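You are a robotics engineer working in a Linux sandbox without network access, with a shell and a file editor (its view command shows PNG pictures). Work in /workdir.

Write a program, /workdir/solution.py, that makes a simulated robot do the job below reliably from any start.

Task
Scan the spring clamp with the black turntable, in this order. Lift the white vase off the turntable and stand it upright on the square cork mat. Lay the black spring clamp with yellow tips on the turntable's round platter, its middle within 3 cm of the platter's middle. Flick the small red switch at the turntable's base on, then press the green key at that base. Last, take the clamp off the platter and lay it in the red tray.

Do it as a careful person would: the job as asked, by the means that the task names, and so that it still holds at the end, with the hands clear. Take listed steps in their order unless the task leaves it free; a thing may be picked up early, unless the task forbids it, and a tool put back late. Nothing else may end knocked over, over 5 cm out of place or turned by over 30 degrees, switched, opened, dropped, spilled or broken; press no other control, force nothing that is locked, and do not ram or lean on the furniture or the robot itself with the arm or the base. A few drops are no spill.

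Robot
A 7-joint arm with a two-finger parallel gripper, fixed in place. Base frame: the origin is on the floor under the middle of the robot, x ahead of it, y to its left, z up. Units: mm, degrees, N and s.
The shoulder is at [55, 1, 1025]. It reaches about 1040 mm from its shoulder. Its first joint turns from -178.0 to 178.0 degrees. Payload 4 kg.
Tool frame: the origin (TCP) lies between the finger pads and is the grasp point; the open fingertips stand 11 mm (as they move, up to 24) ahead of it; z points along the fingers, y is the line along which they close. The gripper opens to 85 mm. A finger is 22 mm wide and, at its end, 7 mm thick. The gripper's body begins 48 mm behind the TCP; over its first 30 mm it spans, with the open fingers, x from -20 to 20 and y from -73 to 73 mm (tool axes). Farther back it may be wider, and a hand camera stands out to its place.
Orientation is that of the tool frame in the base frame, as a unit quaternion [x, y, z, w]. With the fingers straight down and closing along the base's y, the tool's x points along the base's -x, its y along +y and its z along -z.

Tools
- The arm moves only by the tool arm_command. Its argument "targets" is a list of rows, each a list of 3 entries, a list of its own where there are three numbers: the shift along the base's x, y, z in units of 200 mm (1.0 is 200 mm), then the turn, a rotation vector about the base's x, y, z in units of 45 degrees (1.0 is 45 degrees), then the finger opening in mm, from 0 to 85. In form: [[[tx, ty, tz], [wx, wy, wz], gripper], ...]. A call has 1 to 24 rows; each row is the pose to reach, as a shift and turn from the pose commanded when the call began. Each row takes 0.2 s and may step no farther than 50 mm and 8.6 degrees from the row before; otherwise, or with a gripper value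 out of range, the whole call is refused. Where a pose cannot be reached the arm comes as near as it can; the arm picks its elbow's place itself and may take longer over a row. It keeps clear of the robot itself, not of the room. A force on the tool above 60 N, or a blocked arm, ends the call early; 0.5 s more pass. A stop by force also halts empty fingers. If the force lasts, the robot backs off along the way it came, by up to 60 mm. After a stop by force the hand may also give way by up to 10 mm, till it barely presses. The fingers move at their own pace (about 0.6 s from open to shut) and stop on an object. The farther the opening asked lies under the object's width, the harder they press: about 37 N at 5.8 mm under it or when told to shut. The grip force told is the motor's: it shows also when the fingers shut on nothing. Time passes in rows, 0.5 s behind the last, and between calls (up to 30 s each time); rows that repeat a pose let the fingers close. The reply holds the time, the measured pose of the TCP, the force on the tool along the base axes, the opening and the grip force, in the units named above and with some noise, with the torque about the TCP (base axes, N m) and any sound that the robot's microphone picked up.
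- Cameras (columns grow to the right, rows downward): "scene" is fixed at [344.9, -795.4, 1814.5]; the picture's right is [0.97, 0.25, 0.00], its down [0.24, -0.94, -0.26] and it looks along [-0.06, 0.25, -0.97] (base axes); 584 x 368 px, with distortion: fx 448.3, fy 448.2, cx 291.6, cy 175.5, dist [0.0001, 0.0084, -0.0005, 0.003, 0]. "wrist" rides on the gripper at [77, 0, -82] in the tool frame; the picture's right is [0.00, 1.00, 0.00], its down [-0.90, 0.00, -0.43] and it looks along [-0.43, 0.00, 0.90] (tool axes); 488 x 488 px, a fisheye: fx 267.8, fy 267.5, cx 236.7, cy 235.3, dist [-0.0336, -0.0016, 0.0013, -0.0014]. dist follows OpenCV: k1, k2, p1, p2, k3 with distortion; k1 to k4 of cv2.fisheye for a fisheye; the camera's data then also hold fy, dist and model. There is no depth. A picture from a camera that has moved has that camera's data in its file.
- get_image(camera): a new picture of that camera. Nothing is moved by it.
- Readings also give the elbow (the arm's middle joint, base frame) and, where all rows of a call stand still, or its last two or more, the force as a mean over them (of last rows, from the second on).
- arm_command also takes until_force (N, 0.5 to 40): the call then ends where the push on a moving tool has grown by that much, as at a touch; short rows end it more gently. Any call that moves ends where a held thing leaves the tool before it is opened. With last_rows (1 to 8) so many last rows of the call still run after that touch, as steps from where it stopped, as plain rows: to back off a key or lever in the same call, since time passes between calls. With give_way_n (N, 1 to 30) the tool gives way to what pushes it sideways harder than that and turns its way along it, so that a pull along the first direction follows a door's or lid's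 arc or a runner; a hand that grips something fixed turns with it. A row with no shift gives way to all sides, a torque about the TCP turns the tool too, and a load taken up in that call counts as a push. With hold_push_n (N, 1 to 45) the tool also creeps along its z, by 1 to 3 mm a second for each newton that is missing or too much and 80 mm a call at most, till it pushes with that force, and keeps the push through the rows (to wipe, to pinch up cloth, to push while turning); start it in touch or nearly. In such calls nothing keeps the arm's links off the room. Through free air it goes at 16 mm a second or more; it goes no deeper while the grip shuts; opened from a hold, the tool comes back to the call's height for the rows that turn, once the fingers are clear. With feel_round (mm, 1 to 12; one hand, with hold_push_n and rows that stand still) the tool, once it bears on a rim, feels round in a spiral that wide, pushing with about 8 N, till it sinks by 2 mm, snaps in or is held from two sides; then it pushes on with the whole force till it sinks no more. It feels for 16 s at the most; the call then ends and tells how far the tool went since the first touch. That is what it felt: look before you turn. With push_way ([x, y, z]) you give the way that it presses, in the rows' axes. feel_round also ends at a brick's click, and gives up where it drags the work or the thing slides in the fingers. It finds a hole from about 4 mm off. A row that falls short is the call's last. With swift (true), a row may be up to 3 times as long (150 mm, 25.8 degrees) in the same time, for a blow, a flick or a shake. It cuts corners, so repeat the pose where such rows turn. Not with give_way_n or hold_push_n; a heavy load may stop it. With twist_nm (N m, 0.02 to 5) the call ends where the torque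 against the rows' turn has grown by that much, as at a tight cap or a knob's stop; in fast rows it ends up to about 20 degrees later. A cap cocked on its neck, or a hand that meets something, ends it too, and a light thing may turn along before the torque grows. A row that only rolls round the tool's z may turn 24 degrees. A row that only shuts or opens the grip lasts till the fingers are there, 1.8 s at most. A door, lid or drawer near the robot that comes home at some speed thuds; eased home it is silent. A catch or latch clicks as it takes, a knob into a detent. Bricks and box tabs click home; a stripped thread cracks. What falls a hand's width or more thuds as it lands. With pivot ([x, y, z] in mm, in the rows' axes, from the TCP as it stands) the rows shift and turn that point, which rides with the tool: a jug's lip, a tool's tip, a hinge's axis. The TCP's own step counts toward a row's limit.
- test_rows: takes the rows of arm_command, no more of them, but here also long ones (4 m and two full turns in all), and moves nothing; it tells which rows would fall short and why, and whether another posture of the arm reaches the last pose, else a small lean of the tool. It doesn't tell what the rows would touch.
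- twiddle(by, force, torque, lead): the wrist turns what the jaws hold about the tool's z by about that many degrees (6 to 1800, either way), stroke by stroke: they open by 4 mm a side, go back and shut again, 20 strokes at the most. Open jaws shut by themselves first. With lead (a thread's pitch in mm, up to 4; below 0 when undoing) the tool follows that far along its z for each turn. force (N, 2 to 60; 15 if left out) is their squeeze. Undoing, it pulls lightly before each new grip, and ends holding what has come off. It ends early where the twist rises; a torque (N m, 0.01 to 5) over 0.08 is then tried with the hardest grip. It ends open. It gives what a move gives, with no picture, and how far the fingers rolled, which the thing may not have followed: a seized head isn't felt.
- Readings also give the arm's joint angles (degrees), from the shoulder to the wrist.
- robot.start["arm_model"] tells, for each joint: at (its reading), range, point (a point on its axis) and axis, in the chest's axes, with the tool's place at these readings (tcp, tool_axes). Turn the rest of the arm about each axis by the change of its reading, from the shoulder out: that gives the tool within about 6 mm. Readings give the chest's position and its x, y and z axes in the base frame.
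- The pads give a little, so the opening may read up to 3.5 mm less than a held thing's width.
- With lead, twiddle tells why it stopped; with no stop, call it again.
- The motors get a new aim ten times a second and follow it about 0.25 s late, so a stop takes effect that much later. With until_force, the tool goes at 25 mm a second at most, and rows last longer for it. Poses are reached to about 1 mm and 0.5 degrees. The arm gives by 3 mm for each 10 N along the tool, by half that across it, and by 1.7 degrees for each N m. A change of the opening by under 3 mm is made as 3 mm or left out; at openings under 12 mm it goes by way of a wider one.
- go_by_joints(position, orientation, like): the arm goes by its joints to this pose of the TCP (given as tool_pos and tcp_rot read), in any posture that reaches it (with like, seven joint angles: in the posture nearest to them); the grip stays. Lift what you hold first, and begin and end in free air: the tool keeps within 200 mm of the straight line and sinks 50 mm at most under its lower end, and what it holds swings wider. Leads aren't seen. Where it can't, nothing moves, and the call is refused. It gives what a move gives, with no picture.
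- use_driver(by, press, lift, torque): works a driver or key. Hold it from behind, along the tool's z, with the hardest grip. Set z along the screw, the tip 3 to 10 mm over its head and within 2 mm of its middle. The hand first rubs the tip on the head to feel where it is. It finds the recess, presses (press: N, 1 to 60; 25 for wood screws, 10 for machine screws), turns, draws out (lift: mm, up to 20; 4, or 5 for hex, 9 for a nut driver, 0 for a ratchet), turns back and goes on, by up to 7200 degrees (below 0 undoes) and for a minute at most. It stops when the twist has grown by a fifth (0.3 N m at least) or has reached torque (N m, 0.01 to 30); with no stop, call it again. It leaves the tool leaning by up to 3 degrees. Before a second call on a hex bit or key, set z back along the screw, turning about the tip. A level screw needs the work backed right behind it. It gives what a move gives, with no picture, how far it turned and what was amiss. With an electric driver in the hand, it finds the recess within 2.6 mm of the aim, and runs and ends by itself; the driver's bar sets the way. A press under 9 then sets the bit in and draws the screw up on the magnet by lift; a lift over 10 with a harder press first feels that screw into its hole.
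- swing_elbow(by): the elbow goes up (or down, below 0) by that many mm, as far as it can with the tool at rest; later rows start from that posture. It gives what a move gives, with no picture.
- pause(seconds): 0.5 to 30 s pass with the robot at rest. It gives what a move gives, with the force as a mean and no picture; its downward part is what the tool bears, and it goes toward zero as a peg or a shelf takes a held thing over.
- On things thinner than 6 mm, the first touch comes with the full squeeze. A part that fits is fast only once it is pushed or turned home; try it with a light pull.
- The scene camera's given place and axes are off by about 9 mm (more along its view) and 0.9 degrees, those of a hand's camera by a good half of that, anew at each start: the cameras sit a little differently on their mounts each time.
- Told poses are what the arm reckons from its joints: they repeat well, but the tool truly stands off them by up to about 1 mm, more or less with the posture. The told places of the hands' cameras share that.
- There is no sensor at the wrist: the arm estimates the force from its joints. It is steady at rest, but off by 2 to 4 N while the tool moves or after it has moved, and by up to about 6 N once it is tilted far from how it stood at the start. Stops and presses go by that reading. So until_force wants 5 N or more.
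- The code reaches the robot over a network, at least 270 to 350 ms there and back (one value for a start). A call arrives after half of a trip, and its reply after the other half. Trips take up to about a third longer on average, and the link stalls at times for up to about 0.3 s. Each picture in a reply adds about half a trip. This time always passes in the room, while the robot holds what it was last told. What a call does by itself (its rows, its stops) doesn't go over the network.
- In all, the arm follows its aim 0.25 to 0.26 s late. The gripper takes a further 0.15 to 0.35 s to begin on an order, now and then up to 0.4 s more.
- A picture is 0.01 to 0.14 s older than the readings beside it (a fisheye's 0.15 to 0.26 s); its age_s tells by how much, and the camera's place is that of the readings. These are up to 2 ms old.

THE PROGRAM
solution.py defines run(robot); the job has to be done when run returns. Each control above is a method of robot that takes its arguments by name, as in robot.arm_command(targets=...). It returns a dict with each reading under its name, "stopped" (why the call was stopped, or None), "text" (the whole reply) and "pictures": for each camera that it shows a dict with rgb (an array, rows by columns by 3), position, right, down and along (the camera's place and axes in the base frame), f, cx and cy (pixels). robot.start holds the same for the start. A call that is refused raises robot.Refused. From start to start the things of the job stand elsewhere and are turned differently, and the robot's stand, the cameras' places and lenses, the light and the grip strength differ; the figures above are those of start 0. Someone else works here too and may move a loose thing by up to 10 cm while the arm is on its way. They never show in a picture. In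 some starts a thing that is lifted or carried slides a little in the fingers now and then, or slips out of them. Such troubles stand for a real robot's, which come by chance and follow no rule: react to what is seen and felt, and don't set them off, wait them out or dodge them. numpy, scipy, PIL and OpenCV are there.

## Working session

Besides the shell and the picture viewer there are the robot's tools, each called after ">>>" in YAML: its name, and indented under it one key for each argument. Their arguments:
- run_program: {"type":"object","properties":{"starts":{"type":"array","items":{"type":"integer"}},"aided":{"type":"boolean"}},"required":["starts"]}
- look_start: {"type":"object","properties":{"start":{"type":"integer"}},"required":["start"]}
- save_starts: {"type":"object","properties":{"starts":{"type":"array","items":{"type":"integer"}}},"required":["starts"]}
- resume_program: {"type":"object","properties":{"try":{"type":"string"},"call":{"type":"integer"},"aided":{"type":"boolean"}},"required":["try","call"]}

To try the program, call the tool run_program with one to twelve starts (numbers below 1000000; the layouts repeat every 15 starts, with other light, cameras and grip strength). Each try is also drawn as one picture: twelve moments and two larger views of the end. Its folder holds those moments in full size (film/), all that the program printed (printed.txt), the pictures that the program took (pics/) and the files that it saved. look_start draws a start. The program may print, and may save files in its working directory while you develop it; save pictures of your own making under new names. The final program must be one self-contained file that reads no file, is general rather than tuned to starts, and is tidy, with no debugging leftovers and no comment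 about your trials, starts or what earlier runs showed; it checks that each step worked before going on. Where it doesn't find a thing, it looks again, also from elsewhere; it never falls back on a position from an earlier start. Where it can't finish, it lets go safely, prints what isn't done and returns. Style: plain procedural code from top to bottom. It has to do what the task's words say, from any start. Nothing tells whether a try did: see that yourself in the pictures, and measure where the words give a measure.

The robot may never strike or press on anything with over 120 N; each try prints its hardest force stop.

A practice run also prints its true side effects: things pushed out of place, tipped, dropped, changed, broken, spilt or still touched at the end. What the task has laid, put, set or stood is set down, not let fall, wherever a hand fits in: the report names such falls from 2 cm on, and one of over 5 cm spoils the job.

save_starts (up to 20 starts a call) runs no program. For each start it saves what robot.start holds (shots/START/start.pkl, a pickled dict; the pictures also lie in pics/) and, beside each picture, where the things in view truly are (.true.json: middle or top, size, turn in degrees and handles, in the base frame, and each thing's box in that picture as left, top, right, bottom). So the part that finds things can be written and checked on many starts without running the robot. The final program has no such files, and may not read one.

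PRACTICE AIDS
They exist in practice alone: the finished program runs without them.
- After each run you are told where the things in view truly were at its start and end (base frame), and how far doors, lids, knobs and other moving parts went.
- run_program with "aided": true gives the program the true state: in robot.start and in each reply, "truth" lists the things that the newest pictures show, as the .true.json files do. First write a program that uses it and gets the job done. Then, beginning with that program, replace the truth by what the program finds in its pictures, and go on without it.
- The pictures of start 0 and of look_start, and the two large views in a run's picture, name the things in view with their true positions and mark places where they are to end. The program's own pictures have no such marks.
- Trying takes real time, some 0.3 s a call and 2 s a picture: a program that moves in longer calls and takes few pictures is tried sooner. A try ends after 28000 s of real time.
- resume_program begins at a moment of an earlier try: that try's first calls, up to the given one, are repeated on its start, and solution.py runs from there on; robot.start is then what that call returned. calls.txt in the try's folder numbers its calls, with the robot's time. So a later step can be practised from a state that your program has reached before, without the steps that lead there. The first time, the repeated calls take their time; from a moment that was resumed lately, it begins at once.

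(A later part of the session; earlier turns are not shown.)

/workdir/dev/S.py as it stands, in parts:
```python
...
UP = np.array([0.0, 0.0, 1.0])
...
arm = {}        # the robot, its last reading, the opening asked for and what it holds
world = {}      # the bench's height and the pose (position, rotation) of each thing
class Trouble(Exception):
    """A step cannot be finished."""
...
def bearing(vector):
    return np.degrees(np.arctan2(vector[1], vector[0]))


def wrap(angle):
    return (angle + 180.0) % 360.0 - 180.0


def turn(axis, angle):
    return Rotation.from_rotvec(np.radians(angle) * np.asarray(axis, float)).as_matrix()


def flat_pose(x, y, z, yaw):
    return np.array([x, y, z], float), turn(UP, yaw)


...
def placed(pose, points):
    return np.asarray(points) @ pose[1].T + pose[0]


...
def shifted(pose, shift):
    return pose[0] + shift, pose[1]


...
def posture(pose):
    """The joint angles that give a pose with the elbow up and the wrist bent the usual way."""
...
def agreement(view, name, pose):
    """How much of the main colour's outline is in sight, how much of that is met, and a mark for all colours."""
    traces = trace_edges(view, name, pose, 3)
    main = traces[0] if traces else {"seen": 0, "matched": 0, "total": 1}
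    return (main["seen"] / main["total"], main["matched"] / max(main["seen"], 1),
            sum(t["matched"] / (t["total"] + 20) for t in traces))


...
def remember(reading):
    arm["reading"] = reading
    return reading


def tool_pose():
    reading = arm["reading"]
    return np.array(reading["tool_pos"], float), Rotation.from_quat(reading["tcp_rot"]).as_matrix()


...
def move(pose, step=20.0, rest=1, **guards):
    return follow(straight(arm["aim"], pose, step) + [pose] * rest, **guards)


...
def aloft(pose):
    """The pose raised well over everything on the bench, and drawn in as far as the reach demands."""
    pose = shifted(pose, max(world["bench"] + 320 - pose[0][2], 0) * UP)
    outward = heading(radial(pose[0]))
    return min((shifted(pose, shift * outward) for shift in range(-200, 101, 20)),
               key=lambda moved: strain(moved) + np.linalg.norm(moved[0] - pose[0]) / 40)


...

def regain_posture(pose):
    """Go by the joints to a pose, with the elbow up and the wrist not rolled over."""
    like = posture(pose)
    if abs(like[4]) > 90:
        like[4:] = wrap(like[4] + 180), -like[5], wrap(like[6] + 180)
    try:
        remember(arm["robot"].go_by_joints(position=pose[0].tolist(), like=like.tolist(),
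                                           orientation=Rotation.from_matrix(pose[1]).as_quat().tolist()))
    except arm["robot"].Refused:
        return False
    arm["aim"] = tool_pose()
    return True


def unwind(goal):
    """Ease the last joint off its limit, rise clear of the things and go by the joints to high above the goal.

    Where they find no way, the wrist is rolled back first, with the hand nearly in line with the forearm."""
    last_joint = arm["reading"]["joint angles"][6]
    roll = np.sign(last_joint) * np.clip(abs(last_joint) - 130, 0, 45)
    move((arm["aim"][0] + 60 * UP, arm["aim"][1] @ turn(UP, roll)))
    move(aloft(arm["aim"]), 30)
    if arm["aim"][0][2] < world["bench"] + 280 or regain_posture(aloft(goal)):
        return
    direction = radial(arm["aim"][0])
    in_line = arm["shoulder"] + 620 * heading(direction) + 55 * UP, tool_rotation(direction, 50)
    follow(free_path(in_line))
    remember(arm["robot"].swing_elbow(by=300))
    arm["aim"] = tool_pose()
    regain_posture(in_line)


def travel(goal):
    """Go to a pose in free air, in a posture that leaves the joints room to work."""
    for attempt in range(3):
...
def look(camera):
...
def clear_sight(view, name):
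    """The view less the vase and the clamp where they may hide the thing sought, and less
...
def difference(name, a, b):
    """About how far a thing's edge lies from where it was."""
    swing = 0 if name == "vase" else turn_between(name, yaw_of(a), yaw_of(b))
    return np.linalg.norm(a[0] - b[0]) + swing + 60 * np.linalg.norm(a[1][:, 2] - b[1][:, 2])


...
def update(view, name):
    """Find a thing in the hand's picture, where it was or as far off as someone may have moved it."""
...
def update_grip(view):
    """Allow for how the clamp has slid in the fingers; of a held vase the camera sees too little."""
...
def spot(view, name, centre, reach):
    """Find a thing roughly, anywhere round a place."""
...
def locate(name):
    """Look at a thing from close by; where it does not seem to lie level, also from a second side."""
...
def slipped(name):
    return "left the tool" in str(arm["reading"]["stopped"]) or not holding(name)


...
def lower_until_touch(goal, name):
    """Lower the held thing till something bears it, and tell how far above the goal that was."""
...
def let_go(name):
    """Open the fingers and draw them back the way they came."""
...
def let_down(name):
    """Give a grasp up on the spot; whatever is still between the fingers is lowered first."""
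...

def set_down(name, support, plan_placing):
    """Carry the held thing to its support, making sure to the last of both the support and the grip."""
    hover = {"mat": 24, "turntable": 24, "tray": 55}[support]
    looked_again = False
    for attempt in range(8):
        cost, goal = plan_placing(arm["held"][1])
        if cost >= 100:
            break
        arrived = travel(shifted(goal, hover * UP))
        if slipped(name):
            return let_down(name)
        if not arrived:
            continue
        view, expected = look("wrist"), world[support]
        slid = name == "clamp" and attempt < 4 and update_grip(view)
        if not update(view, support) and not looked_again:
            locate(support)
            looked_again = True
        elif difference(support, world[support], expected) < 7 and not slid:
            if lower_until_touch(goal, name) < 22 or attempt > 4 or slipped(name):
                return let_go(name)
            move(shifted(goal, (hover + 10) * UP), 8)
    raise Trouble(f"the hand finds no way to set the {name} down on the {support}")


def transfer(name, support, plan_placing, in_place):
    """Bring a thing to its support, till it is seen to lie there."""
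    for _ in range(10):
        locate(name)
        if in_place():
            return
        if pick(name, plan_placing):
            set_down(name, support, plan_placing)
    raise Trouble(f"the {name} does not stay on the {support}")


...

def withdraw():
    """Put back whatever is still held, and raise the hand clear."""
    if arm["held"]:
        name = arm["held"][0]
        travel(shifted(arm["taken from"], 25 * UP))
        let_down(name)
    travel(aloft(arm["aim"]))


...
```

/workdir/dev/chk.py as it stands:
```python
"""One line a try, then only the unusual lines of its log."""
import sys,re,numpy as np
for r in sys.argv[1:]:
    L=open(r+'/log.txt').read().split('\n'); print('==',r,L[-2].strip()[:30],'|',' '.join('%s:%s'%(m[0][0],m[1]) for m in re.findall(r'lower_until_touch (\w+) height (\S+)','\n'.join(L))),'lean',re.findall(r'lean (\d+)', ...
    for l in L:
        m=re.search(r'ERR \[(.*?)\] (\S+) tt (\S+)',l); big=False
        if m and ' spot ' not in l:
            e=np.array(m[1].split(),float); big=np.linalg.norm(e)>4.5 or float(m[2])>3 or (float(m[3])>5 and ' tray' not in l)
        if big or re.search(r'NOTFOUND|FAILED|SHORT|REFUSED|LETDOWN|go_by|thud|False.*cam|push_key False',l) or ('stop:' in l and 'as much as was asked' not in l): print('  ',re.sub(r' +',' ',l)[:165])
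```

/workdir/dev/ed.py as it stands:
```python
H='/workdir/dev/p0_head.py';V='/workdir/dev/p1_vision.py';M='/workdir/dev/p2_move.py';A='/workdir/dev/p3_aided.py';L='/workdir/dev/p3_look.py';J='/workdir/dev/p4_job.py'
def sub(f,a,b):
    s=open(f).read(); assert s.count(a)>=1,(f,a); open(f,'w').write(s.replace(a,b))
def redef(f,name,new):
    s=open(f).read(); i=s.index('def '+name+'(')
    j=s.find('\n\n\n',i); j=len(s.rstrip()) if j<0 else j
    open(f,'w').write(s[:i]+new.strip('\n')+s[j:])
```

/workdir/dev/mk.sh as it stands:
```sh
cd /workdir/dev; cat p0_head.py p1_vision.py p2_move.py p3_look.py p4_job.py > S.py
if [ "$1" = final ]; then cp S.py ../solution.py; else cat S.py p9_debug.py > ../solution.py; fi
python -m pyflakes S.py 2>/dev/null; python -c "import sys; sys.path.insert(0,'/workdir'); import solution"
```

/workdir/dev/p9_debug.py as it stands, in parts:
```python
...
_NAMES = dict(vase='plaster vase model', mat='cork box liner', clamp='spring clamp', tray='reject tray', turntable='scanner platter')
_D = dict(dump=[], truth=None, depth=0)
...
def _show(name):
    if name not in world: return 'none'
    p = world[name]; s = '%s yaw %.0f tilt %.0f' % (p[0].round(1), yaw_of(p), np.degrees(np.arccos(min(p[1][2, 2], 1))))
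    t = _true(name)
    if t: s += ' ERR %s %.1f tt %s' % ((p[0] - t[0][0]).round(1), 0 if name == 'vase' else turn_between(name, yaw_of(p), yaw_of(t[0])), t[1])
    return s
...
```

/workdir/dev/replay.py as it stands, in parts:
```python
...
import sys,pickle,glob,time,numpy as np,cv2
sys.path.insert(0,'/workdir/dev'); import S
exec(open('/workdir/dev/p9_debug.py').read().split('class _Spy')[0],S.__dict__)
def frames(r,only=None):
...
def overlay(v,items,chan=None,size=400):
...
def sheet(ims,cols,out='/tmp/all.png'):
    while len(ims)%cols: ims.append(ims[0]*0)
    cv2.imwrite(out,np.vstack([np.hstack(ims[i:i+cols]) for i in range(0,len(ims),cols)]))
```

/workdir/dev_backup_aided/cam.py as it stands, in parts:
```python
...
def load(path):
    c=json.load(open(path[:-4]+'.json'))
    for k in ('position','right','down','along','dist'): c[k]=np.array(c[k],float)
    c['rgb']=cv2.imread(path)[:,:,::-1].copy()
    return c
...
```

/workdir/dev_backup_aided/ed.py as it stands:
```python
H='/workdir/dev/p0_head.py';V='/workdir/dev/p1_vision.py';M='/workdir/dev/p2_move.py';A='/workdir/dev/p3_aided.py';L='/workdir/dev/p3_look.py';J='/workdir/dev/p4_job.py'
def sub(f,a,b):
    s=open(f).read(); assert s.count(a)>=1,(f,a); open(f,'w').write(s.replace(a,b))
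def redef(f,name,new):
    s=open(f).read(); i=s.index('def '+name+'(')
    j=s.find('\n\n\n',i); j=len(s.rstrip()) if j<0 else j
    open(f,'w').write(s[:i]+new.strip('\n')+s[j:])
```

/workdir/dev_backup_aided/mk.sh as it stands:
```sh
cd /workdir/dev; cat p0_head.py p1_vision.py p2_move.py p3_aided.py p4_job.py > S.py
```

>>> resume_program:
  try: "010_start11"
  call: 88
  aided: true

```text
start 11: the program ran to its end; ended at 241 s after 27 calls; force stops 0; side effects: none; picture: runs/018_start11/film.png
truly, at the start (base frame, mm): plaster vase model middle [890.0, -70.0, 837.0], turned -37.0 degrees; cork box liner middle [544.0, -459.0, 725.0], turned 141.0 degrees; spring clamp middle [591.0, -246.0, 732.0], turned -45.0 degrees; scanner platter top [841.0, -106.0, 787.0], turned -135.0 degrees; scanner turntable power switch middle [810.0, 50.0, 742.0], turned to -0.0 degrees (shut 0.0, open 50.0); scanner turntable scan key middle [692.0, -77.0, 748.0], slid to -0.0 (shut 0.0, open 4.0); reject tray middle [771.0, -437.0, 737.0], turned -142.0 degrees
truly, at the end (base frame, mm): plaster vase model middle [544.0, -458.0, 780.0], turned -116.0 degrees; cork box liner middle [544.0, -459.0, 725.0], turned 141.0 degrees; spring clamp middle [768.0, -426.0, 736.0], turned 29.0 degrees; scanner platter top [842.0, -106.0, 787.0], turned -134.0 degrees; scanner turntable power switch middle [810.0, 50.0, 753.0], turned to 50.0 degrees (shut 0.0, open 50.0); scanner turntable scan key middle [692.0, -77.0, 748.0], slid to -0.0 (shut 0.0, open 4.0); reject tray middle [769.0, -437.0, 737.0], turned -142.0 degrees
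truly, parts that move: scanner turntable power switch turns from 0 (shut) to 50 (open) degrees: -0 at the start, -0 to 50 on the way, 50 at the end; scanner turntable scan key slides from 0 (shut) to 4 (open) mm: -0 at the start, -0 to 4 on the way, -0 at the end; scanner turntable platter turns from 0 (shut) to 360 (open) degrees: 0 at the start, 0 to 0.8 on the way, 0.8 at the end; laser welder emergency stop slides from 0 (shut) to 8 (open) mm: 0 at the start, 0 to 0 on the way, 0 at the end
Done: the vase stands on the mat, the clamp was scanned and lies in the tray.
```

```bash
cd /workdir && cut -c1-170 runs/018_start11/log.txt | head -32
```

```text
 184.8    POSTURE go_by_joints [-7. 39.  1. 58. -1. 58.  0.]
 195.3   travel ok [762. -93. 929.] [-7 43  1 70 -1 41  1] elbow z 1333
 195.3   pic 0 wrist
 195.3   update clamp ok q[1.   0.86] [ 837.8 -101.1  786.1] yaw -10 tilt 0 ERR [-0.8  2.4 -0.9] 0.8 tt 2
 195.3  locate clamp [ 837.8 -101.1  786.1] yaw -10 tilt 0 ERR [-0.8  2.4 -0.9] 0.8 tt 2
 195.3   plan_grasp clamp [ 842. -102.  811.] open 78 tilt 35 twist -2 room 174
 202.6   travel ok [790. -93. 885.] [-5 46  3 79 -1 20 -2] elbow z 1318
 202.6   pic 1 wrist
 202.6   update clamp ok q[1.   0.86] [ 838.  -100.7  786.1] yaw -10 tilt 0 ERR [-0.6  2.8 -0.9] 0.9 tt 2
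 206.0   pic 2 wrist
 206.0   update clamp ok q[0.61 0.88] [ 838.  -100.6  786.1] yaw -10 tilt 0 ERR [-0.6  2.9 -0.9] 0.9 tt 2
 209.5   pic 3 wrist
 209.5   update clamp ok q[0.28 0.88] [ 838.5 -100.9  786.1] yaw -10 tilt 0 ERR [-0.1  2.6 -0.9] 0.6 tt 2
 214.4  pick clamp ok w 59.5 f 27.0
 218.6  travel ok [ 780. -442.  815.] [-48  83 -37  16   0  63  79] elbow z 1078
 218.6  pic 4 wrist
 218.6  update_grip False [ 779.8 -445.6  790.4] yaw 28 tilt 10 ERR [ 1.2 -1.6  2.4] 1.1 tt 9 q[0.24 0.16] w 59.2
 218.6  update tray ok q[0.22 1.  ] [ 769.6 -435.1  719.1] yaw 38 tilt 0 ERR [-1.4  1.9 -0.9] 0.3 tt 0
 225.2   stop: stopped in row 6: the force on the tool changed by as much as was asked; the commanded pos [-2.8, 0.0, 1.0] [779.9, -439.5, 751.0] 59.2
 227.4  lower_until_touch clamp height -9.6 lean 10 force [-2.8  0.   1. ]
 235.1   travel ok [ 715. -405.  864.] [-32  55   0  57   0  42   1] elbow z 1264
 235.1   pic 5 wrist
 235.1   update clamp ok q[1.   0.88] [ 779.6 -443.3  722.1] yaw 28 tilt 0 ERR [ 1.   1.8 -1.9] 1.0 tt 2
 235.1   update tray ok q[0.89 1.  ] [ 769.  -434.2  719.1] yaw 38 tilt 0 ERR [ 0.   2.8 -0.9] 0.2 tt 0
 235.1  locate clamp [ 779.6 -443.3  722.1] yaw 28 tilt 0 ERR [ 1.   1.8 -1.9] 1.0 tt 2
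 238.2   travel ok [ 489. -403.  910.] [-42  30   2  98  -2  26   2] elbow z 1388
 238.2   pic 6 wrist
 238.2   update vase ok q[1.   0.99] [ 544.1 -455.1  729.1] yaw -118 tilt 0 ERR [ 0.1  2.9 -0.9] 0.0 tt 0
 238.2   update tray NOTFOUND q[1.   0.54] [ 769.  -434.2  719.1] yaw 38 tilt 0 ERR [ 0.   2.8 -0.9] 0.2 tt 0
 238.2   update mat ok q[0.88 0.96] [ 543.5 -456.3  719.1] yaw 50 tilt 0 ERR [-0.5  2.7 -0.9] 0.7 tt 0
 238.2   update clamp ok q[1.   0.69] [ 780.3 -445.5  722.1] yaw 27 tilt 0 ERR [ 1.8 -0.4 -1.9] 1.7 tt 2
 238.2  locate vase [ 544.1 -455.1  729.1] yaw -118 tilt 0 ERR [ 0.1  2.9 -0.9] 0.0 tt 0
```

```bash
cd /workdir && cat > /tmp/e.py <<'E'
import sys; sys.path.insert(0,'/workdir/dev')
from ed import *
s=open(M).read(); i=s.index('def regain_posture('); j=s.index('def unwind(')
open(M,'w').write(s[:i]+s[j:])
redef(M,'unwind','''
def unwind(goal):
    """Ease the last joint off its limit, rise clear of the things, and go by the joints to high
    above the goal, with the elbow up and the wrist not rolled over."""
    robot, last_joint = arm["robot"], arm["reading"]["joint angles"][6]
    roll = np.sign(last_joint) * np.clip(abs(last_joint) - 130, 0, 45)
    move((arm["aim"][0] + 60 * UP, arm["aim"][1] @ turn(UP, roll)))
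    if not move(aloft(arm["aim"]), 30):
        return
    over = aloft(goal)
    like = posture(over)
    if abs(like[4]) > 90:
        like[4:] = wrap(like[4] + 180), -like[5], wrap(like[6] + 180)
    try:
        remember(robot.go_by_joints(position=over[0].tolist(), like=like.tolist(),
                                    orientation=Rotation.from_matrix(over[1]).as_quat().tolist()))
    except robot.Refused:
        remember(robot.swing_elbow(by=300))
    arm["aim"] = tool_pose()
''')
sub(J,'''def set_down(name, support, plan_placing):''','''def put_back(name):
    travel(shifted(arm["taken from"], 25 * UP))
    let_down(name)


def set_down(name, support, plan_placing):''')
redef(J,'set_down','''
def set_down(name, support, plan_placing):
    """Carry the held thing to its support, making sure to the last of both the support and the grip."""
    hover = {"mat": 24, "turntable": 24, "tray": 55}[support]
    looked_again = False
    for attempt in range(8):
        cost, goal = plan_placing(arm["held"][1])
        arrived = cost < 100 and travel(shifted(goal, hover * UP))
        if slipped(name):
            return let_down(name)
        if not arrived:
            break
        view, expected = look("wrist"), world[support]
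        slid = name == "clamp" and attempt < 4 and update_grip(view)
        if not update(view, support) and not looked_again:
            locate(support)
            looked_again = True
        elif difference(support, world[support], expected) < 7 and not slid:
            if lower_until_touch(goal, name) < 22 or attempt > 4 or slipped(name):
                return let_go(name)
            move(shifted(goal, (hover + 10) * UP), 8)
    put_back(name)
''')
redef(J,'withdraw','''
def withdraw():
    """Put back whatever is still held, and raise the hand clear."""
    if arm["held"]:
        put_back(arm["held"][0])
    travel(aloft(arm["aim"]))
''')
sub(J,'raise Trouble(f"the {name} does not stay on the {support}")','raise Trouble(f"the {name} could not be brought to the {support}")')
E
python /tmp/e.py; sh dev/mk.sh; cat > /tmp/a.py <<'E'
import sys; sys.path.insert(0,'/workdir/dev')
from replay import *
ims=[]
for i,d,v in frames('runs/010_start8',list(range(13,24))):
    if d['cam']['model']!='fisheye':
        ok=S.spot(v,'vase',np.array([55,0,1025.]),1050)
    else:
        S.world['vase']=S.flat_pose(558,577,786.9,0); t=time.time(); ok=S.update(v,'vase')
    p=S.world['vase']; print(i,ok,S.placed(p,[0,0,50]).round(1),np.degrees(np.arccos(p[1][2,2])).round(),S.bearing(p[1][:,2]).round(),np.round(S.agreement(S.clear_sight(v,'vase'),'vase',p),2),'%.1fs'%(time.time()-t))
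    ims.append(overlay(v,[('vase',p)],size=300))
sheet(ims,6)
E
python /tmp/a.py
```

```text
13 True [497.4 496.5 816.9] 102.0 -121.0 [1.   0.89 0.75] 0.3s
14 True [497.3 496.2 816.9] 102.0 -121.0 [1.   0.98 0.83] 0.4s
15 True [489.9 505.1 816.9] 102.0 -120.0 [1.   1.   0.67] 1.8s
16 True [497.3 496.2 816.9] 102.0 -121.0 [1.   0.98 0.81] 0.4s
17 True [497.3 495.7 816.9] 102.0 -121.0 [1.   1.   0.83] 0.4s
18 True [489.9 505.2 816.9] 102.0 -120.0 [1.   1.   0.67] 1.8s
19 True [497.1 495.8 816.9] 102.0 -121.0 [1.   1.   0.81] 0.4s
20 True [497.4 496.  816.9] 102.0 -121.0 [1.   1.   0.81] 0.4s
21 True [489.9 505.1 816.9] 102.0 -120.0 [1.   1.   0.67] 1.8s
22 True [497.5 495.7 816.9] 102.0 -121.0 [1.  1.  0.8] 0.3s
23 True [497.1 495.  816.9] 102.0 -121.0 [1.   0.99 0.79] 0.4s
```

View /tmp/all.png

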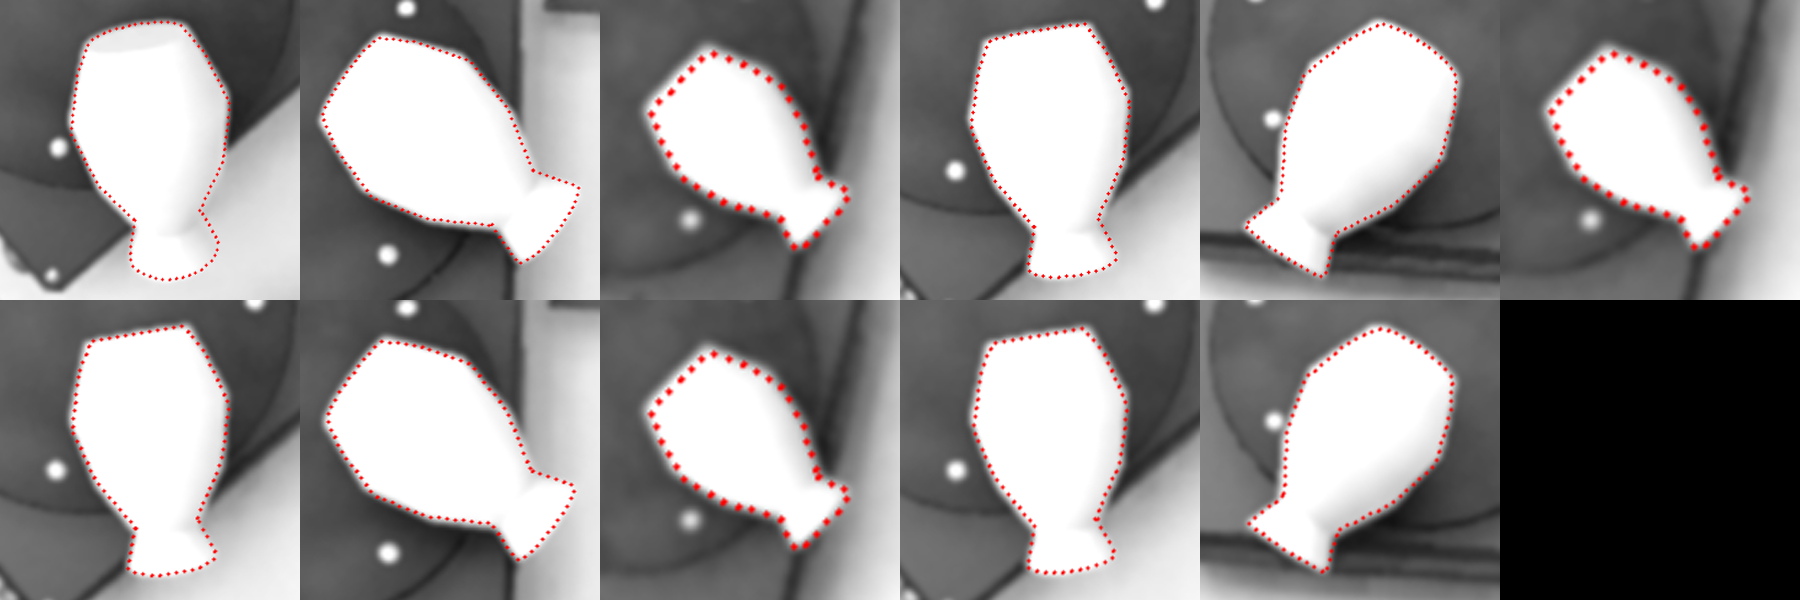

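```bash
cd /workdir && python - <<'E'
import sys; sys.path.insert(0,'/workdir/dev')
from ed import *
D='/workdir/dev/p9_debug.py'
sub(D,'''    if t: s += ' ERR''','''    if t and name == 'vase':
        c = [k for k in _D['truth'] if k['name'] == _NAMES[name]][0]['centre']
        s += ' ERR %s 0.0 tt %s' % ((placed(p, [0, 0, 50]) - c).round(1), t[1])
    elif t: s += ' ERR''')
E
sh dev/mk.sh
```

```text
(no output)
```

>>> run_program:
  starts: [8,3,11]
  aided: true

```text
start 8: the program ran to its end; ended at 86 s after 38 calls; force stops 0; side effects: scan model tipped; scan model was dropped, not set down; picture: runs/019_start8/film.png
truly, at the start (base frame, mm): plaster vase model middle [558.0, 577.0, 837.0], turned -32.0 degrees; cork box liner middle [634.0, 165.0, 725.0], turned 46.0 degrees; spring clamp middle [439.0, 339.0, 732.0], turned 0.0 degrees; scanner platter top [520.0, 570.0, 787.0], turned -90.0 degrees; scanner turntable power switch middle [387.0, 658.0, 742.0], turned to -0.0 degrees (shut 0.0, open 50.0); scanner turntable scan key middle [394.0, 485.0, 748.0], slid to -0.0 (shut 0.0, open 4.0); reject tray middle [700.0, 350.0, 737.0], turned -90.0 degrees
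truly, at the end (base frame, mm): plaster vase model middle [593.0, 375.0, 749.0], turned -113.0 degrees; cork box liner middle [634.0, 165.0, 725.0], turned 46.0 degrees; spring clamp middle [437.0, 339.0, 732.0], turned 1.0 degrees; scanner platter top [520.0, 570.0, 787.0], turned -74.0 degrees; scanner turntable power switch middle [387.0, 658.0, 742.0], turned to -0.0 degrees (shut 0.0, open 50.0); scanner turntable scan key middle [394.0, 485.0, 748.0], slid to -0.0 (shut 0.0, open 4.0); reject tray middle [700.0, 350.0, 737.0], turned -90.0 degrees; scanner turntable platter middle [520.0, 570.0, 782.0], turned to 16.2 degrees (shut 0.0, open 360.0); scanner turntable middle [520.0, 570.0, 747.0], turned -90.0 degrees; scanner turntable cord middle [725.0, 573.0, 730.0]; scanner turntable plug middle [830.0, 570.0, 732.0], turned -90.0 degrees
truly, parts that move: scanner turntable power switch turns from 0 (shut) to 50 (open) degrees: -0 at the start, -0 to -0 on the way, -0 at the end; scanner turntable scan key slides from 0 (shut) to 4 (open) mm: -0 at the start, -0 to -0 on the way, -0 at the end; scanner turntable platter turns from 0 (shut) to 360 (open) degrees: 0 at the start, -0.8 to 16.2 on the way, 16.2 at the end; laser welder emergency stop slides from 0 (shut) to 8 (open) mm: 0 at the start, 0 to 0 on the way, 0 at the end
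Stopped: the hand finds no way to grasp the vase.  Not done: standing the vase on the mat; laying the clamp on the platter; flicking the switch on; pressing the key; laying the clamp in the tray; checking that the vase still stands on the mat.

start 3: the program ran to its end; ended at 210 s after 104 calls; force stops 0; side effects: none; picture: runs/019_start3/film.png
truly, at the start (base frame, mm): plaster vase model middle [611.0, -593.0, 837.0], turned -157.0 degrees; cork box liner middle [193.0, -538.0, 725.0], turned -57.0 degrees; spring clamp middle [374.0, -582.0, 732.0], turned -90.0 degrees; scanner platter top [620.0, -620.0, 787.0], turned 180.0 degrees; scanner turntable power switch middle [708.0, -488.0, 742.0], turned to -0.0 degrees (shut 0.0, open 50.0); scanner turntable scan key middle [535.0, -494.0, 748.0], slid to -0.0 (shut 0.0, open 4.0); reject tray middle [327.0, -800.0, 737.0], turned 21.0 degrees
truly, at the end (base frame, mm): plaster vase model middle [194.0, -538.0, 780.0], turned 104.0 degrees; cork box liner middle [193.0, -538.0, 725.0], turned -57.0 degrees; spring clamp middle [347.0, -832.0, 736.0], turned -137.0 degrees; scanner platter top [621.0, -621.0, 787.0], turned 179.0 degrees; scanner turntable power switch middle [710.0, -489.0, 753.0], turned to 50.0 degrees (shut 0.0, open 50.0); scanner turntable scan key middle [537.0, -494.0, 748.0], slid to -0.0 (shut 0.0, open 4.0); reject tray middle [329.0, -794.0, 737.0], turned 20.0 degrees
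truly, parts that move: scanner turntable power switch turns from 0 (shut) to 50 (open) degrees: -0 at the start, -0 to 50 on the way, 50 at the end; scanner turntable scan key slides from 0 (shut) to 4 (open) mm: -0 at the start, -0 to 4 on the way, -0 at the end; scanner turntable platter turns from 0 (shut) to 360 (open) degrees: 0 at the start, -0.8 to 0 on the way, -0.8 at the end; laser welder emergency stop slides from 0 (shut) to 8 (open) mm: 0 at the start, 0 to 0 on the way, 0 at the end
Done: the vase stands on the mat, the clamp was scanned and lies in the tray.

start 11: the program ran to its end; ended at 236 s after 112 calls; force stops 0; side effects: none; picture: runs/019_start11/film.png
truly, at the start (base frame, mm): plaster vase model middle [890.0, -70.0, 837.0], turned -37.0 degrees; cork box liner middle [544.0, -459.0, 725.0], turned 141.0 degrees; spring clamp middle [591.0, -246.0, 732.0], turned -45.0 degrees; scanner platter top [841.0, -106.0, 787.0], turned -135.0 degrees; scanner turntable power switch middle [810.0, 50.0, 742.0], turned to -0.0 degrees (shut 0.0, open 50.0); scanner turntable scan key middle [692.0, -77.0, 748.0], slid to -0.0 (shut 0.0, open 4.0); reject tray middle [771.0, -437.0, 737.0], turned -142.0 degrees
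truly, at the end (base frame, mm): plaster vase model middle [546.0, -456.0, 780.0], turned -35.0 degrees; cork box liner middle [544.0, -459.0, 725.0], turned 141.0 degrees; spring clamp middle [768.0, -427.0, 736.0], turned 29.0 degrees; scanner platter top [842.0, -106.0, 787.0], turned -134.0 degrees; scanner turntable power switch middle [810.0, 50.0, 753.0], turned to 50.0 degrees (shut 0.0, open 50.0); scanner turntable scan key middle [692.0, -77.0, 748.0], slid to -0.0 (shut 0.0, open 4.0); reject tray middle [769.0, -436.0, 737.0], turned -142.0 degrees
truly, parts that move: scanner turntable power switch turns from 0 (shut) to 50 (open) degrees: -0 at the start, -0 to 50 on the way, 50 at the end; scanner turntable scan key slides from 0 (shut) to 4 (open) mm: -0 at the start, -0 to 4 on the way, -0 at the end; scanner turntable platter turns from 0 (shut) to 360 (open) degrees: 0 at the start, 0 to 1.3 on the way, 1.3 at the end; laser welder emergency stop slides from 0 (shut) to 8 (open) mm: 0 at the start, 0 to 0 on the way, 0 at the end
Done: the vase stands on the mat, the clamp was scanned and lies in the tray.
```

```bash
cd /workdir && grep -n "" runs/019_start8/log.txt | sed -n '14,80p' | cut -c1-175; cat runs/019_start8/calls.txt | sed -n '20,40p'; python dev/chk.py runs/019_start3 runs/019_start11
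```

```text
14:  23.4   travel ok [472. 414. 905.] [-15  67 -78 118 -55 -29 116] elbow z 1194
15:  23.4   pic 5 wrist
16:  23.4  calibrate True [519.9 569.8 720.7] yaw -0 tilt 0 ERR [-0.1 -0.2  0.7] 0.1 tt 0 cam [-2.3 -2.9  2.2]
17:  30.5    POSTURE go_by_joints [29. 31. -1. 71.  0. 52.  0.]
18:  46.4   travel ok [630. 326. 875.] [29 40 -1 87  1 27 -1] elbow z 1345
19:  46.4   pic 6 wrist
20:  46.4   update tray ok q[1. 1.] [699.7 349.4 720.7] yaw 90 tilt 0 ERR [-0.3 -0.6  0.7] 0.2 tt 0
21:  46.4  locate tray [699.7 349.4 720.7] yaw 90 tilt 0 ERR [-0.3 -0.6  0.7] 0.2 tt 0
22:  49.3   travel ok [386. 284. 869.] [ 39  21  -2 125   4  14  -4] elbow z 1419
23:  49.3   pic 7 wrist
24:  49.3   update clamp ok q[1.   0.85] [439.7 316.5 720.7] yaw -0 tilt 0 ERR [ 0.7 -0.7  0.7] 0.3 tt 2
25:  49.3   update mat ok q[1.   0.92] [634.5 163.2 720. ] yaw 46 tilt 0 ERR [ 0.5 -1.8 -0. ] 0.1 tt 0
26:  49.3  locate clamp [439.7 316.5 720.7] yaw -0 tilt 0 ERR [ 0.7 -0.7  0.7] 0.3 tt 2
27:  52.5   travel ok [573. 146. 866.] [ 15  30   0 107  -1  22   2] elbow z 1388
28:  52.5   pic 8 wrist
29:  52.5   update mat ok q[1.   0.97] [634.3 164.4 720.7] yaw 46 tilt 0 ERR [ 0.3 -0.6  0.7] 0.1 tt 0
30:  52.5  locate mat [634.3 164.4 720.7] yaw 46 tilt 0 ERR [ 0.3 -0.6  0.7] 0.1 tt 0
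31:  56.3   travel ok [501. 530. 967.] [47 39 -6 72  6 45 -4] elbow z 1354
32:  56.3   pic 9 wrist
33:  56.3   update vase ok q[1.   0.99] [558.3 576.3 787.7] yaw -18 tilt 0 ERR [ 0.3 -0.7  0.7] 0.0 tt 0
34:  56.3  locate vase [558.3 576.3 787.7] yaw -18 tilt 0 ERR [ 0.3 -0.7  0.7] 0.0 tt 0
35:  56.3   plan_grasp vase [555. 572. 857.] open 85.0 tilt 35 twist 0 room 136
36:  60.5   travel ok [521. 533. 931.] [47 39 -4 84  8 23 -6] elbow z 1353
37:  60.5   pic 10 wrist
38:  60.5   update vase ok q[1. 1.] [558.2 576.5 787.7] yaw -22 tilt 0 ERR [ 0.2 -0.5  0.7] 0.0 tt 0
39:  64.0   pic 11 wrist
40:  64.0   update vase ok q[1.   0.97] [558.3 576.4 787.7] yaw -11 tilt 0 ERR [ 0.3 -0.6  0.7] 0.0 tt 0
41:  67.5   pic 12 wrist
42:  67.5   update vase ok q[1.   0.99] [557.5 575.6 787.7] yaw -18 tilt 0 ERR [-0.5 -1.4  0.7] 0.0 tt 0
43:  72.4  pick vase ok w 58.8 f 38.9
44:  72.4   stop: stopped in row 6: the held thing left the tool; the commanded pose is now the measured one [-1.4, -0.5, 3.9] [604.0, 461.0, 877.6] 5.6
45:  74.6  travel FAILED [604. 461. 878.] [ 28  46 -16  82   8  20   9] elbow z 1319
46:  81.3  let_down LETDOWN vase
47:  82.8   travel ok [548. 415. 956.] [35 33 -8 84  8 37 -6] elbow z 1378
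48:  82.8   pic 13 wrist
49:  82.8   update vase ok q[0.99 1.  ] [604.1 326.8 761.3] yaw -77 tilt 102 ERR [-0.  -0.6  1.8] 0.0 tt 101
50:  82.8   update tray ok q[0.82 0.95] [700.3 349.7 720.7] yaw 90 tilt 0 ERR [ 0.3 -0.3  0.7] 0.3 tt 0
51:  82.8  locate vase [604.1 326.8 761.3] yaw -77 tilt 102 ERR [-0.  -0.6  1.8] 0.0 tt 101
52:  85.6  travel ok [ 548.  414. 1041.] [34 29 -9 75  6 51 -4] elbow z 1393
53:  85.6  END cpu 9
20 52.8 s get_image
21 56.3 s arm_command
22 56.7 s get_image
23 59.0 s arm_command
24 60.5 s arm_command
25 60.8 s get_image
26 64.0 s arm_command
27 64.3 s get_image
28 67.5 s arm_command
29 67.8 s get_image
30 70.6 s arm_command
31 72.4 s arm_command
32 74.6 s arm_command
33 76.4 s arm_command
34 79.1 s arm_command
35 81.3 s arm_command
36 82.8 s arm_command
37 83.2 s get_image
38 85.6 s arm_command
== runs/019_start3 210.1  END cpu 14 | v:0.7 c:-0.4 c:-12.3 lean ['18'] cal ['[ 0.1  1.2 -1.4] 0.3'] room ['35'] elbow 1094
    186.3 update_grip False [ 326.4 -819. 798.8] yaw -140 tilt 18 ERR [ 0.7 -6.5 -8.2] 0.9 tt 22 q[0.27 0.72] w 59.1
== runs/019_start11 236.2  END cpu 17 | v:0.4 c:0.1 c:-9.8 lean ['10'] cal ['[-0.3  2.2 -0.9] 0.4'] room ['83'] elbow 1073
    32.8 POSTURE go_by_joints [-31. 45. 1. 45. -2. 64. 1.]
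    214.0 update_grip False [ 781.6 -445. 790.7] yaw 28 tilt 10 ERR [ 1.7 -1.1 1.7] 1.7 tt 9 q[0.25 0.18] w 59.2
```

```bash
cd /workdir && cat > /tmp/a.py <<'E'
import sys; sys.path.insert(0,'/workdir/dev')
from replay import *
ims=[]
D=pickle.load(open('runs/019_start8/dump.pkl','rb')); n=len(D)
for i,d,v in frames('runs/019_start8',list(range(n-3,n))):
    im=cv2.cvtColor(d['raw'],cv2.COLOR_RGB2BGR); ims.append(cv2.resize(im,(560,560)))
    print(i,[ ({k:t[k] for k in t if k not in('name','box')}) for t in d['truth'] if 'vase' in t['name']])
sheet(ims,3,'/tmp/b.png')
E
python /tmp/a.py
```

```text
11 [{'centre': [558.0, 577.0, 837.0], 'size': [68.0, 68.0, 100.0], 'yaw': -32.0, 'tilt': 0, 'foot_top_z': [787.0, 887.0]}]
12 [{'centre': [558.0, 577.0, 837.0], 'size': [68.0, 68.0, 100.0], 'yaw': -32.0, 'tilt': 0, 'foot_top_z': [787.0, 887.0]}]
13 [{'centre': [593.0, 375.0, 749.0], 'size': [68.0, 68.0, 100.0], 'yaw': -113.0, 'tilt': 101, 'foot_top_z': [702.0, 797.0]}]
```

View /tmp/b.png

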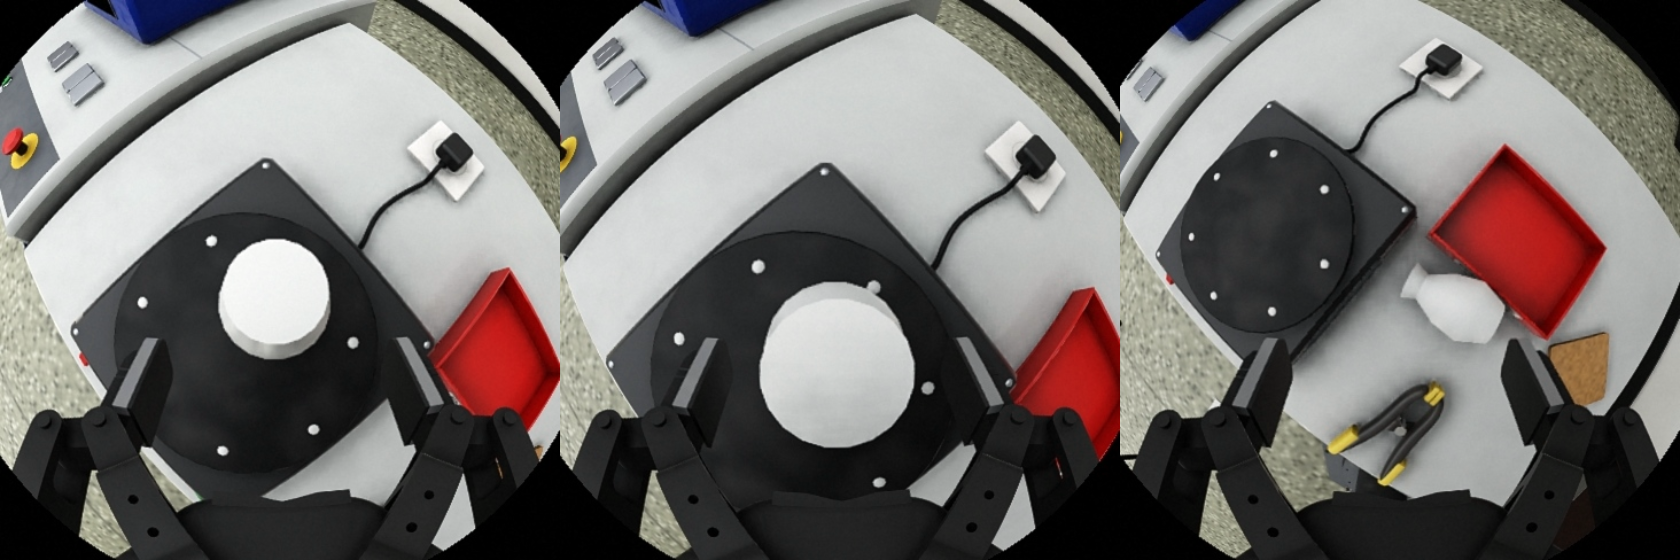

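```bash
cd /workdir && wc -l dev/p*.py && cat dev/p0_head.py
```

```text
  207 dev/p0_head.py
  307 dev/p1_vision.py
  168 dev/p2_move.py
   57 dev/p3_aided.py
  220 dev/p3_look.py
  401 dev/p4_job.py
   79 dev/p9_debug.py
 1439 total
"""Scan a spring clamp on a turntable: vase to the mat, clamp to the platter, switch on,
key pressed, clamp to the tray.  Lengths are in mm, angles in degrees, forces in N."""
import itertools

import cv2
import numpy as np
from scipy.optimize import least_squares
from scipy.spatial import ConvexHull, cKDTree
from scipy.spatial.transform import Rotation

UP = np.array([0.0, 0.0, 1.0])

# The robot.
FULL_OPEN = 85.0
UPPER_ARM, FOREARM, WRIST_TO_TCP = 420.8, 314.4, 309.5
REACH = (300.0, 729.0)                      # comfortable span from shoulder to wrist
CAMERA_IN_TOOL = np.array([77.0, 0.0, -82.0])
CAMERA_LEAN = 25.5

# The things.  Each has its origin in the middle of its underside.  The turntable's x runs
# from its controls to its back, the clamp's toward its jaws, the tray's along its length.
BENCH_HEIGHT_GUESS = 720.0
HOUSING = (120.0, 110.0, 55.0)              # half length, half width, height
PLATTER_RADIUS, PLATTER_TOP = 97.0, 67.0
SCREW = np.array([109.3, 99.2, 54.7])
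DOT_COUNT, DOT_RADIUS, DOT_HEIGHT = 7, 80.2, 67.5
SWITCH_PIVOT = np.array([-120.0, 88.0, 27.0])
KEY_FACE = np.array([-130.0, -85.0, 27.5])
MAT = (50.0, 50.0, 10.0)
TRAY = (90.0, 70.0, 35.0)
TRAY_WALL = 3.0
VASE_PROFILE = np.array([[0, 20], [12, 27], [35, 34], [58, 28], [82, 14], [100, 20]], float)
VASE_BELLY = np.array([0.0, 0.0, 35.0])
CLAMP_ARM = np.array([[60, 13], [50, 17.6], [35, 20], [10, 21.2], [-12, 23], [-38, 28], [-66, 37]])
CLAMP_SLEEVE = np.array([[-35.6, 36.2], [-70.7, 39.5]])
CLAMP_PIVOT, CLAMP_HEIGHT = 10.0, 24.0

arm = {}        # the robot, its last reading, the opening asked for and what it holds
world = {}      # the bench's height and the pose (position, rotation) of each thing


class Trouble(Exception):
    """A step cannot be finished."""


# ---------------------------------------------------------------- geometry

def heading(angle):
    return np.array([np.cos(np.radians(angle)), np.sin(np.radians(angle)), 0.0])


def bearing(vector):
    return np.degrees(np.arctan2(vector[1], vector[0]))


def wrap(angle):
    return (angle + 180.0) % 360.0 - 180.0


def turn(axis, angle):
    return Rotation.from_rotvec(np.radians(angle) * np.asarray(axis, float)).as_matrix()


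def flat_pose(x, y, z, yaw):
    return np.array([x, y, z], float), turn(UP, yaw)


def yaw_of(pose):
    return bearing(pose[1][:, 0])


def placed(pose, points):
    return np.asarray(points) @ pose[1].T + pose[0]


def local(pose, points):
    return (np.asarray(points) - pose[0]) @ pose[1]


def compose(a, b):
    return placed(a, b[0]), a[1] @ b[1]


def inverse(pose):
    return -pose[0] @ pose[1], pose[1].T


def shifted(pose, shift):
    return pose[0] + shift, pose[1]


def tool_rotation(azimuth, tilt, spin=0.0):
    """Fingers down and tilted toward the azimuth; with no spin the camera is on top."""
    return turn(UP, azimuth) @ turn([0, -1, 0], tilt) @ turn([1, 0, 0], 180) @ turn(UP, spin)


def box_corners(low, high):
    return np.array(list(itertools.product(*zip(low, high))), float)


def ring(radius, z, count=24):
    return np.array([radius * heading(a) + z * UP for a in np.arange(count) * 360.0 / count])


def outline(half_x, half_y, z, spacing=8.0):
    corners = np.array([[1, 1], [-1, 1], [-1, -1], [1, -1], [1, 1]]) * [half_x, half_y]
    edges = [np.linspace(a, b, int(np.linalg.norm(b - a) / spacing), endpoint=False)
             for a, b in zip(corners, corners[1:])]
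    return np.insert(np.vstack(edges), 2, z, axis=1)


def surface_points(name):
    """Points on a thing, in its own frame, for keeping clear of it."""
    if name == "vase":
        heights = np.linspace(0, 100, 11)
        radii = np.interp(heights, [0, 35, 100], [20, 34, 20])
        return np.vstack([ring(r, z, 16) for z, r in zip(heights, radii)] + [ring(8, 100, 4)])
    if name == "clamp":
        x = np.linspace(-76, 76, 20)
        y = np.interp(x, [-76, -28, -10, 45, 76], [47, 41, 30, 26, 8])
        return np.vstack([np.c_[x, side * y, np.full(20, z)]
                          for side in (-1, 1) for z in (3, CLAMP_HEIGHT)])
    if name == "mat":
        return np.vstack([outline(r, r, MAT[2]) for r in (10, 30, MAT[0])])
    if name == "tray":
        return np.vstack([outline(TRAY[0] - inset, TRAY[1] - inset, z) for inset, z in
                          ((0, TRAY[2]), (TRAY_WALL, TRAY[2]), (TRAY_WALL, 22), (TRAY_WALL, 10))])
    return np.vstack([outline(*HOUSING), outline(HOUSING[0], HOUSING[1], 35)]
                     + [ring(r, PLATTER_TOP, int(r / 2)) for r in (15, 35, 55, 75, PLATTER_RADIUS)])


SURFACE = {name: surface_points(name) for name in ("turntable", "vase", "mat", "clamp", "tray")}
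# A fallen vase rests on its belly and its lip; this is its pose from the spot under the belly.
ON_ITS_SIDE = np.array([-34.2, 0.0, 40.6]), turn([0, 1, 0], 102.2)


def fallen(name, pose):
    return name == "vase" and pose[1][2, 2] < 0.5


def fingertip_lead(opening):
    """How far the fingertips stand ahead of the TCP; they swing forward as they shut."""
    return 24.0 - 57.0 * (0.9947 - np.sqrt(1.0 - (opening / 114.0 - 0.103) ** 2))


def hand_boxes(opening):
    """Boxes (low corner, high corner) round the hand, in the tool frame."""
    tip, half = fingertip_lead(opening), opening / 2
    span = 60 + 13 * opening / FULL_OPEN
    boxes = [([-20, -span, -90], [20, span, -48]), ([-42, -48, -330], [42, 48, -78]),
             ([40, -25, -130], [100, 25, -70])]
    for low, high in (([-11, half, tip - 37], [11, half + 7, tip]),
                      ([-14, half, -48], [14, half + 30, tip - 35])):
        boxes += [(low, high), ([low[0], -high[1], low[2]], [high[0], -low[1], high[2]])]
    return np.array(boxes, float)


def obstacles(*ignored):
    return np.vstack([placed(world[name], SURFACE[name]) for name in SURFACE
                      if name in world and name not in ignored] or [np.zeros((1, 3))])


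def hand_clearance(pose, opening, points):
    boxes = hand_boxes(opening)
    points = local(pose, points)[:, None]
    gaps = np.maximum(np.maximum(boxes[:, 0] - points, points - boxes[:, 1]), 0)
    return np.sqrt((gaps ** 2).sum(axis=2).min())


def lowest_point(pose, opening):
    boxes = hand_boxes(opening)
    return pose[0][2] + np.minimum(boxes[:, 0] * pose[1][2], boxes[:, 1] * pose[1][2]).sum(axis=1).min()


def radial(point):
    return bearing(point - arm["shoulder"])


def wrist_twist(pose):
    """Roughly the last joint's angle: how far the camera's side is turned from straight out."""
    outward = heading(radial(pose[0]))
    swing = Rotation.align_vectors([-UP], [pose[1][:, 2]])[0]
    return wrap(bearing(swing.apply(pose[1][:, 0])) - bearing(outward))


def posture(pose):
    """The joint angles that give a pose with the elbow up and the wrist bent the usual way."""
    wrist = pose[0] - WRIST_TO_TCP * pose[1][:, 2] - arm["shoulder"]
    span = np.linalg.norm(wrist)
    rise = np.degrees(np.arcsin(wrist[2] / span))
    at_shoulder, at_wrist = (np.degrees(np.arccos(np.clip((span ** 2 + a ** 2 - b ** 2) / (2 * span * a), -1, 1)))
                             for a, b in ((UPPER_ARM, FOREARM), (FOREARM, UPPER_ARM)))
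    hand = tool_rotation(bearing(wrist), 90 + rise - at_wrist).T @ pose[1]
    return np.array([bearing(wrist), 90 - rise - at_shoulder, 0, at_shoulder + at_wrist, -bearing(-hand[:, 2]),
                     np.degrees(np.arccos(np.clip(hand[2, 2], -1, 1))), bearing(hand[2])])


def strain(pose):
    """Zero for a pose that the arm reaches with ease, 100 and more where it does not reach it."""
    span = np.linalg.norm(pose[0] - WRIST_TO_TCP * pose[1][:, 2] - arm["shoulder"])
    twist = abs(wrist_twist(pose))
    beyond = max(REACH[0] - span, span - REACH[1], twist - 125)
    if beyond > 0:
        return 100.0 + beyond
    roll, bend = np.abs(posture(pose)[4:6])
    return max(beyond + 40, 0) / 6 + twist / 40 + max(roll - 70, 0) / 30 + max(20 - bend, 0) / 6
```

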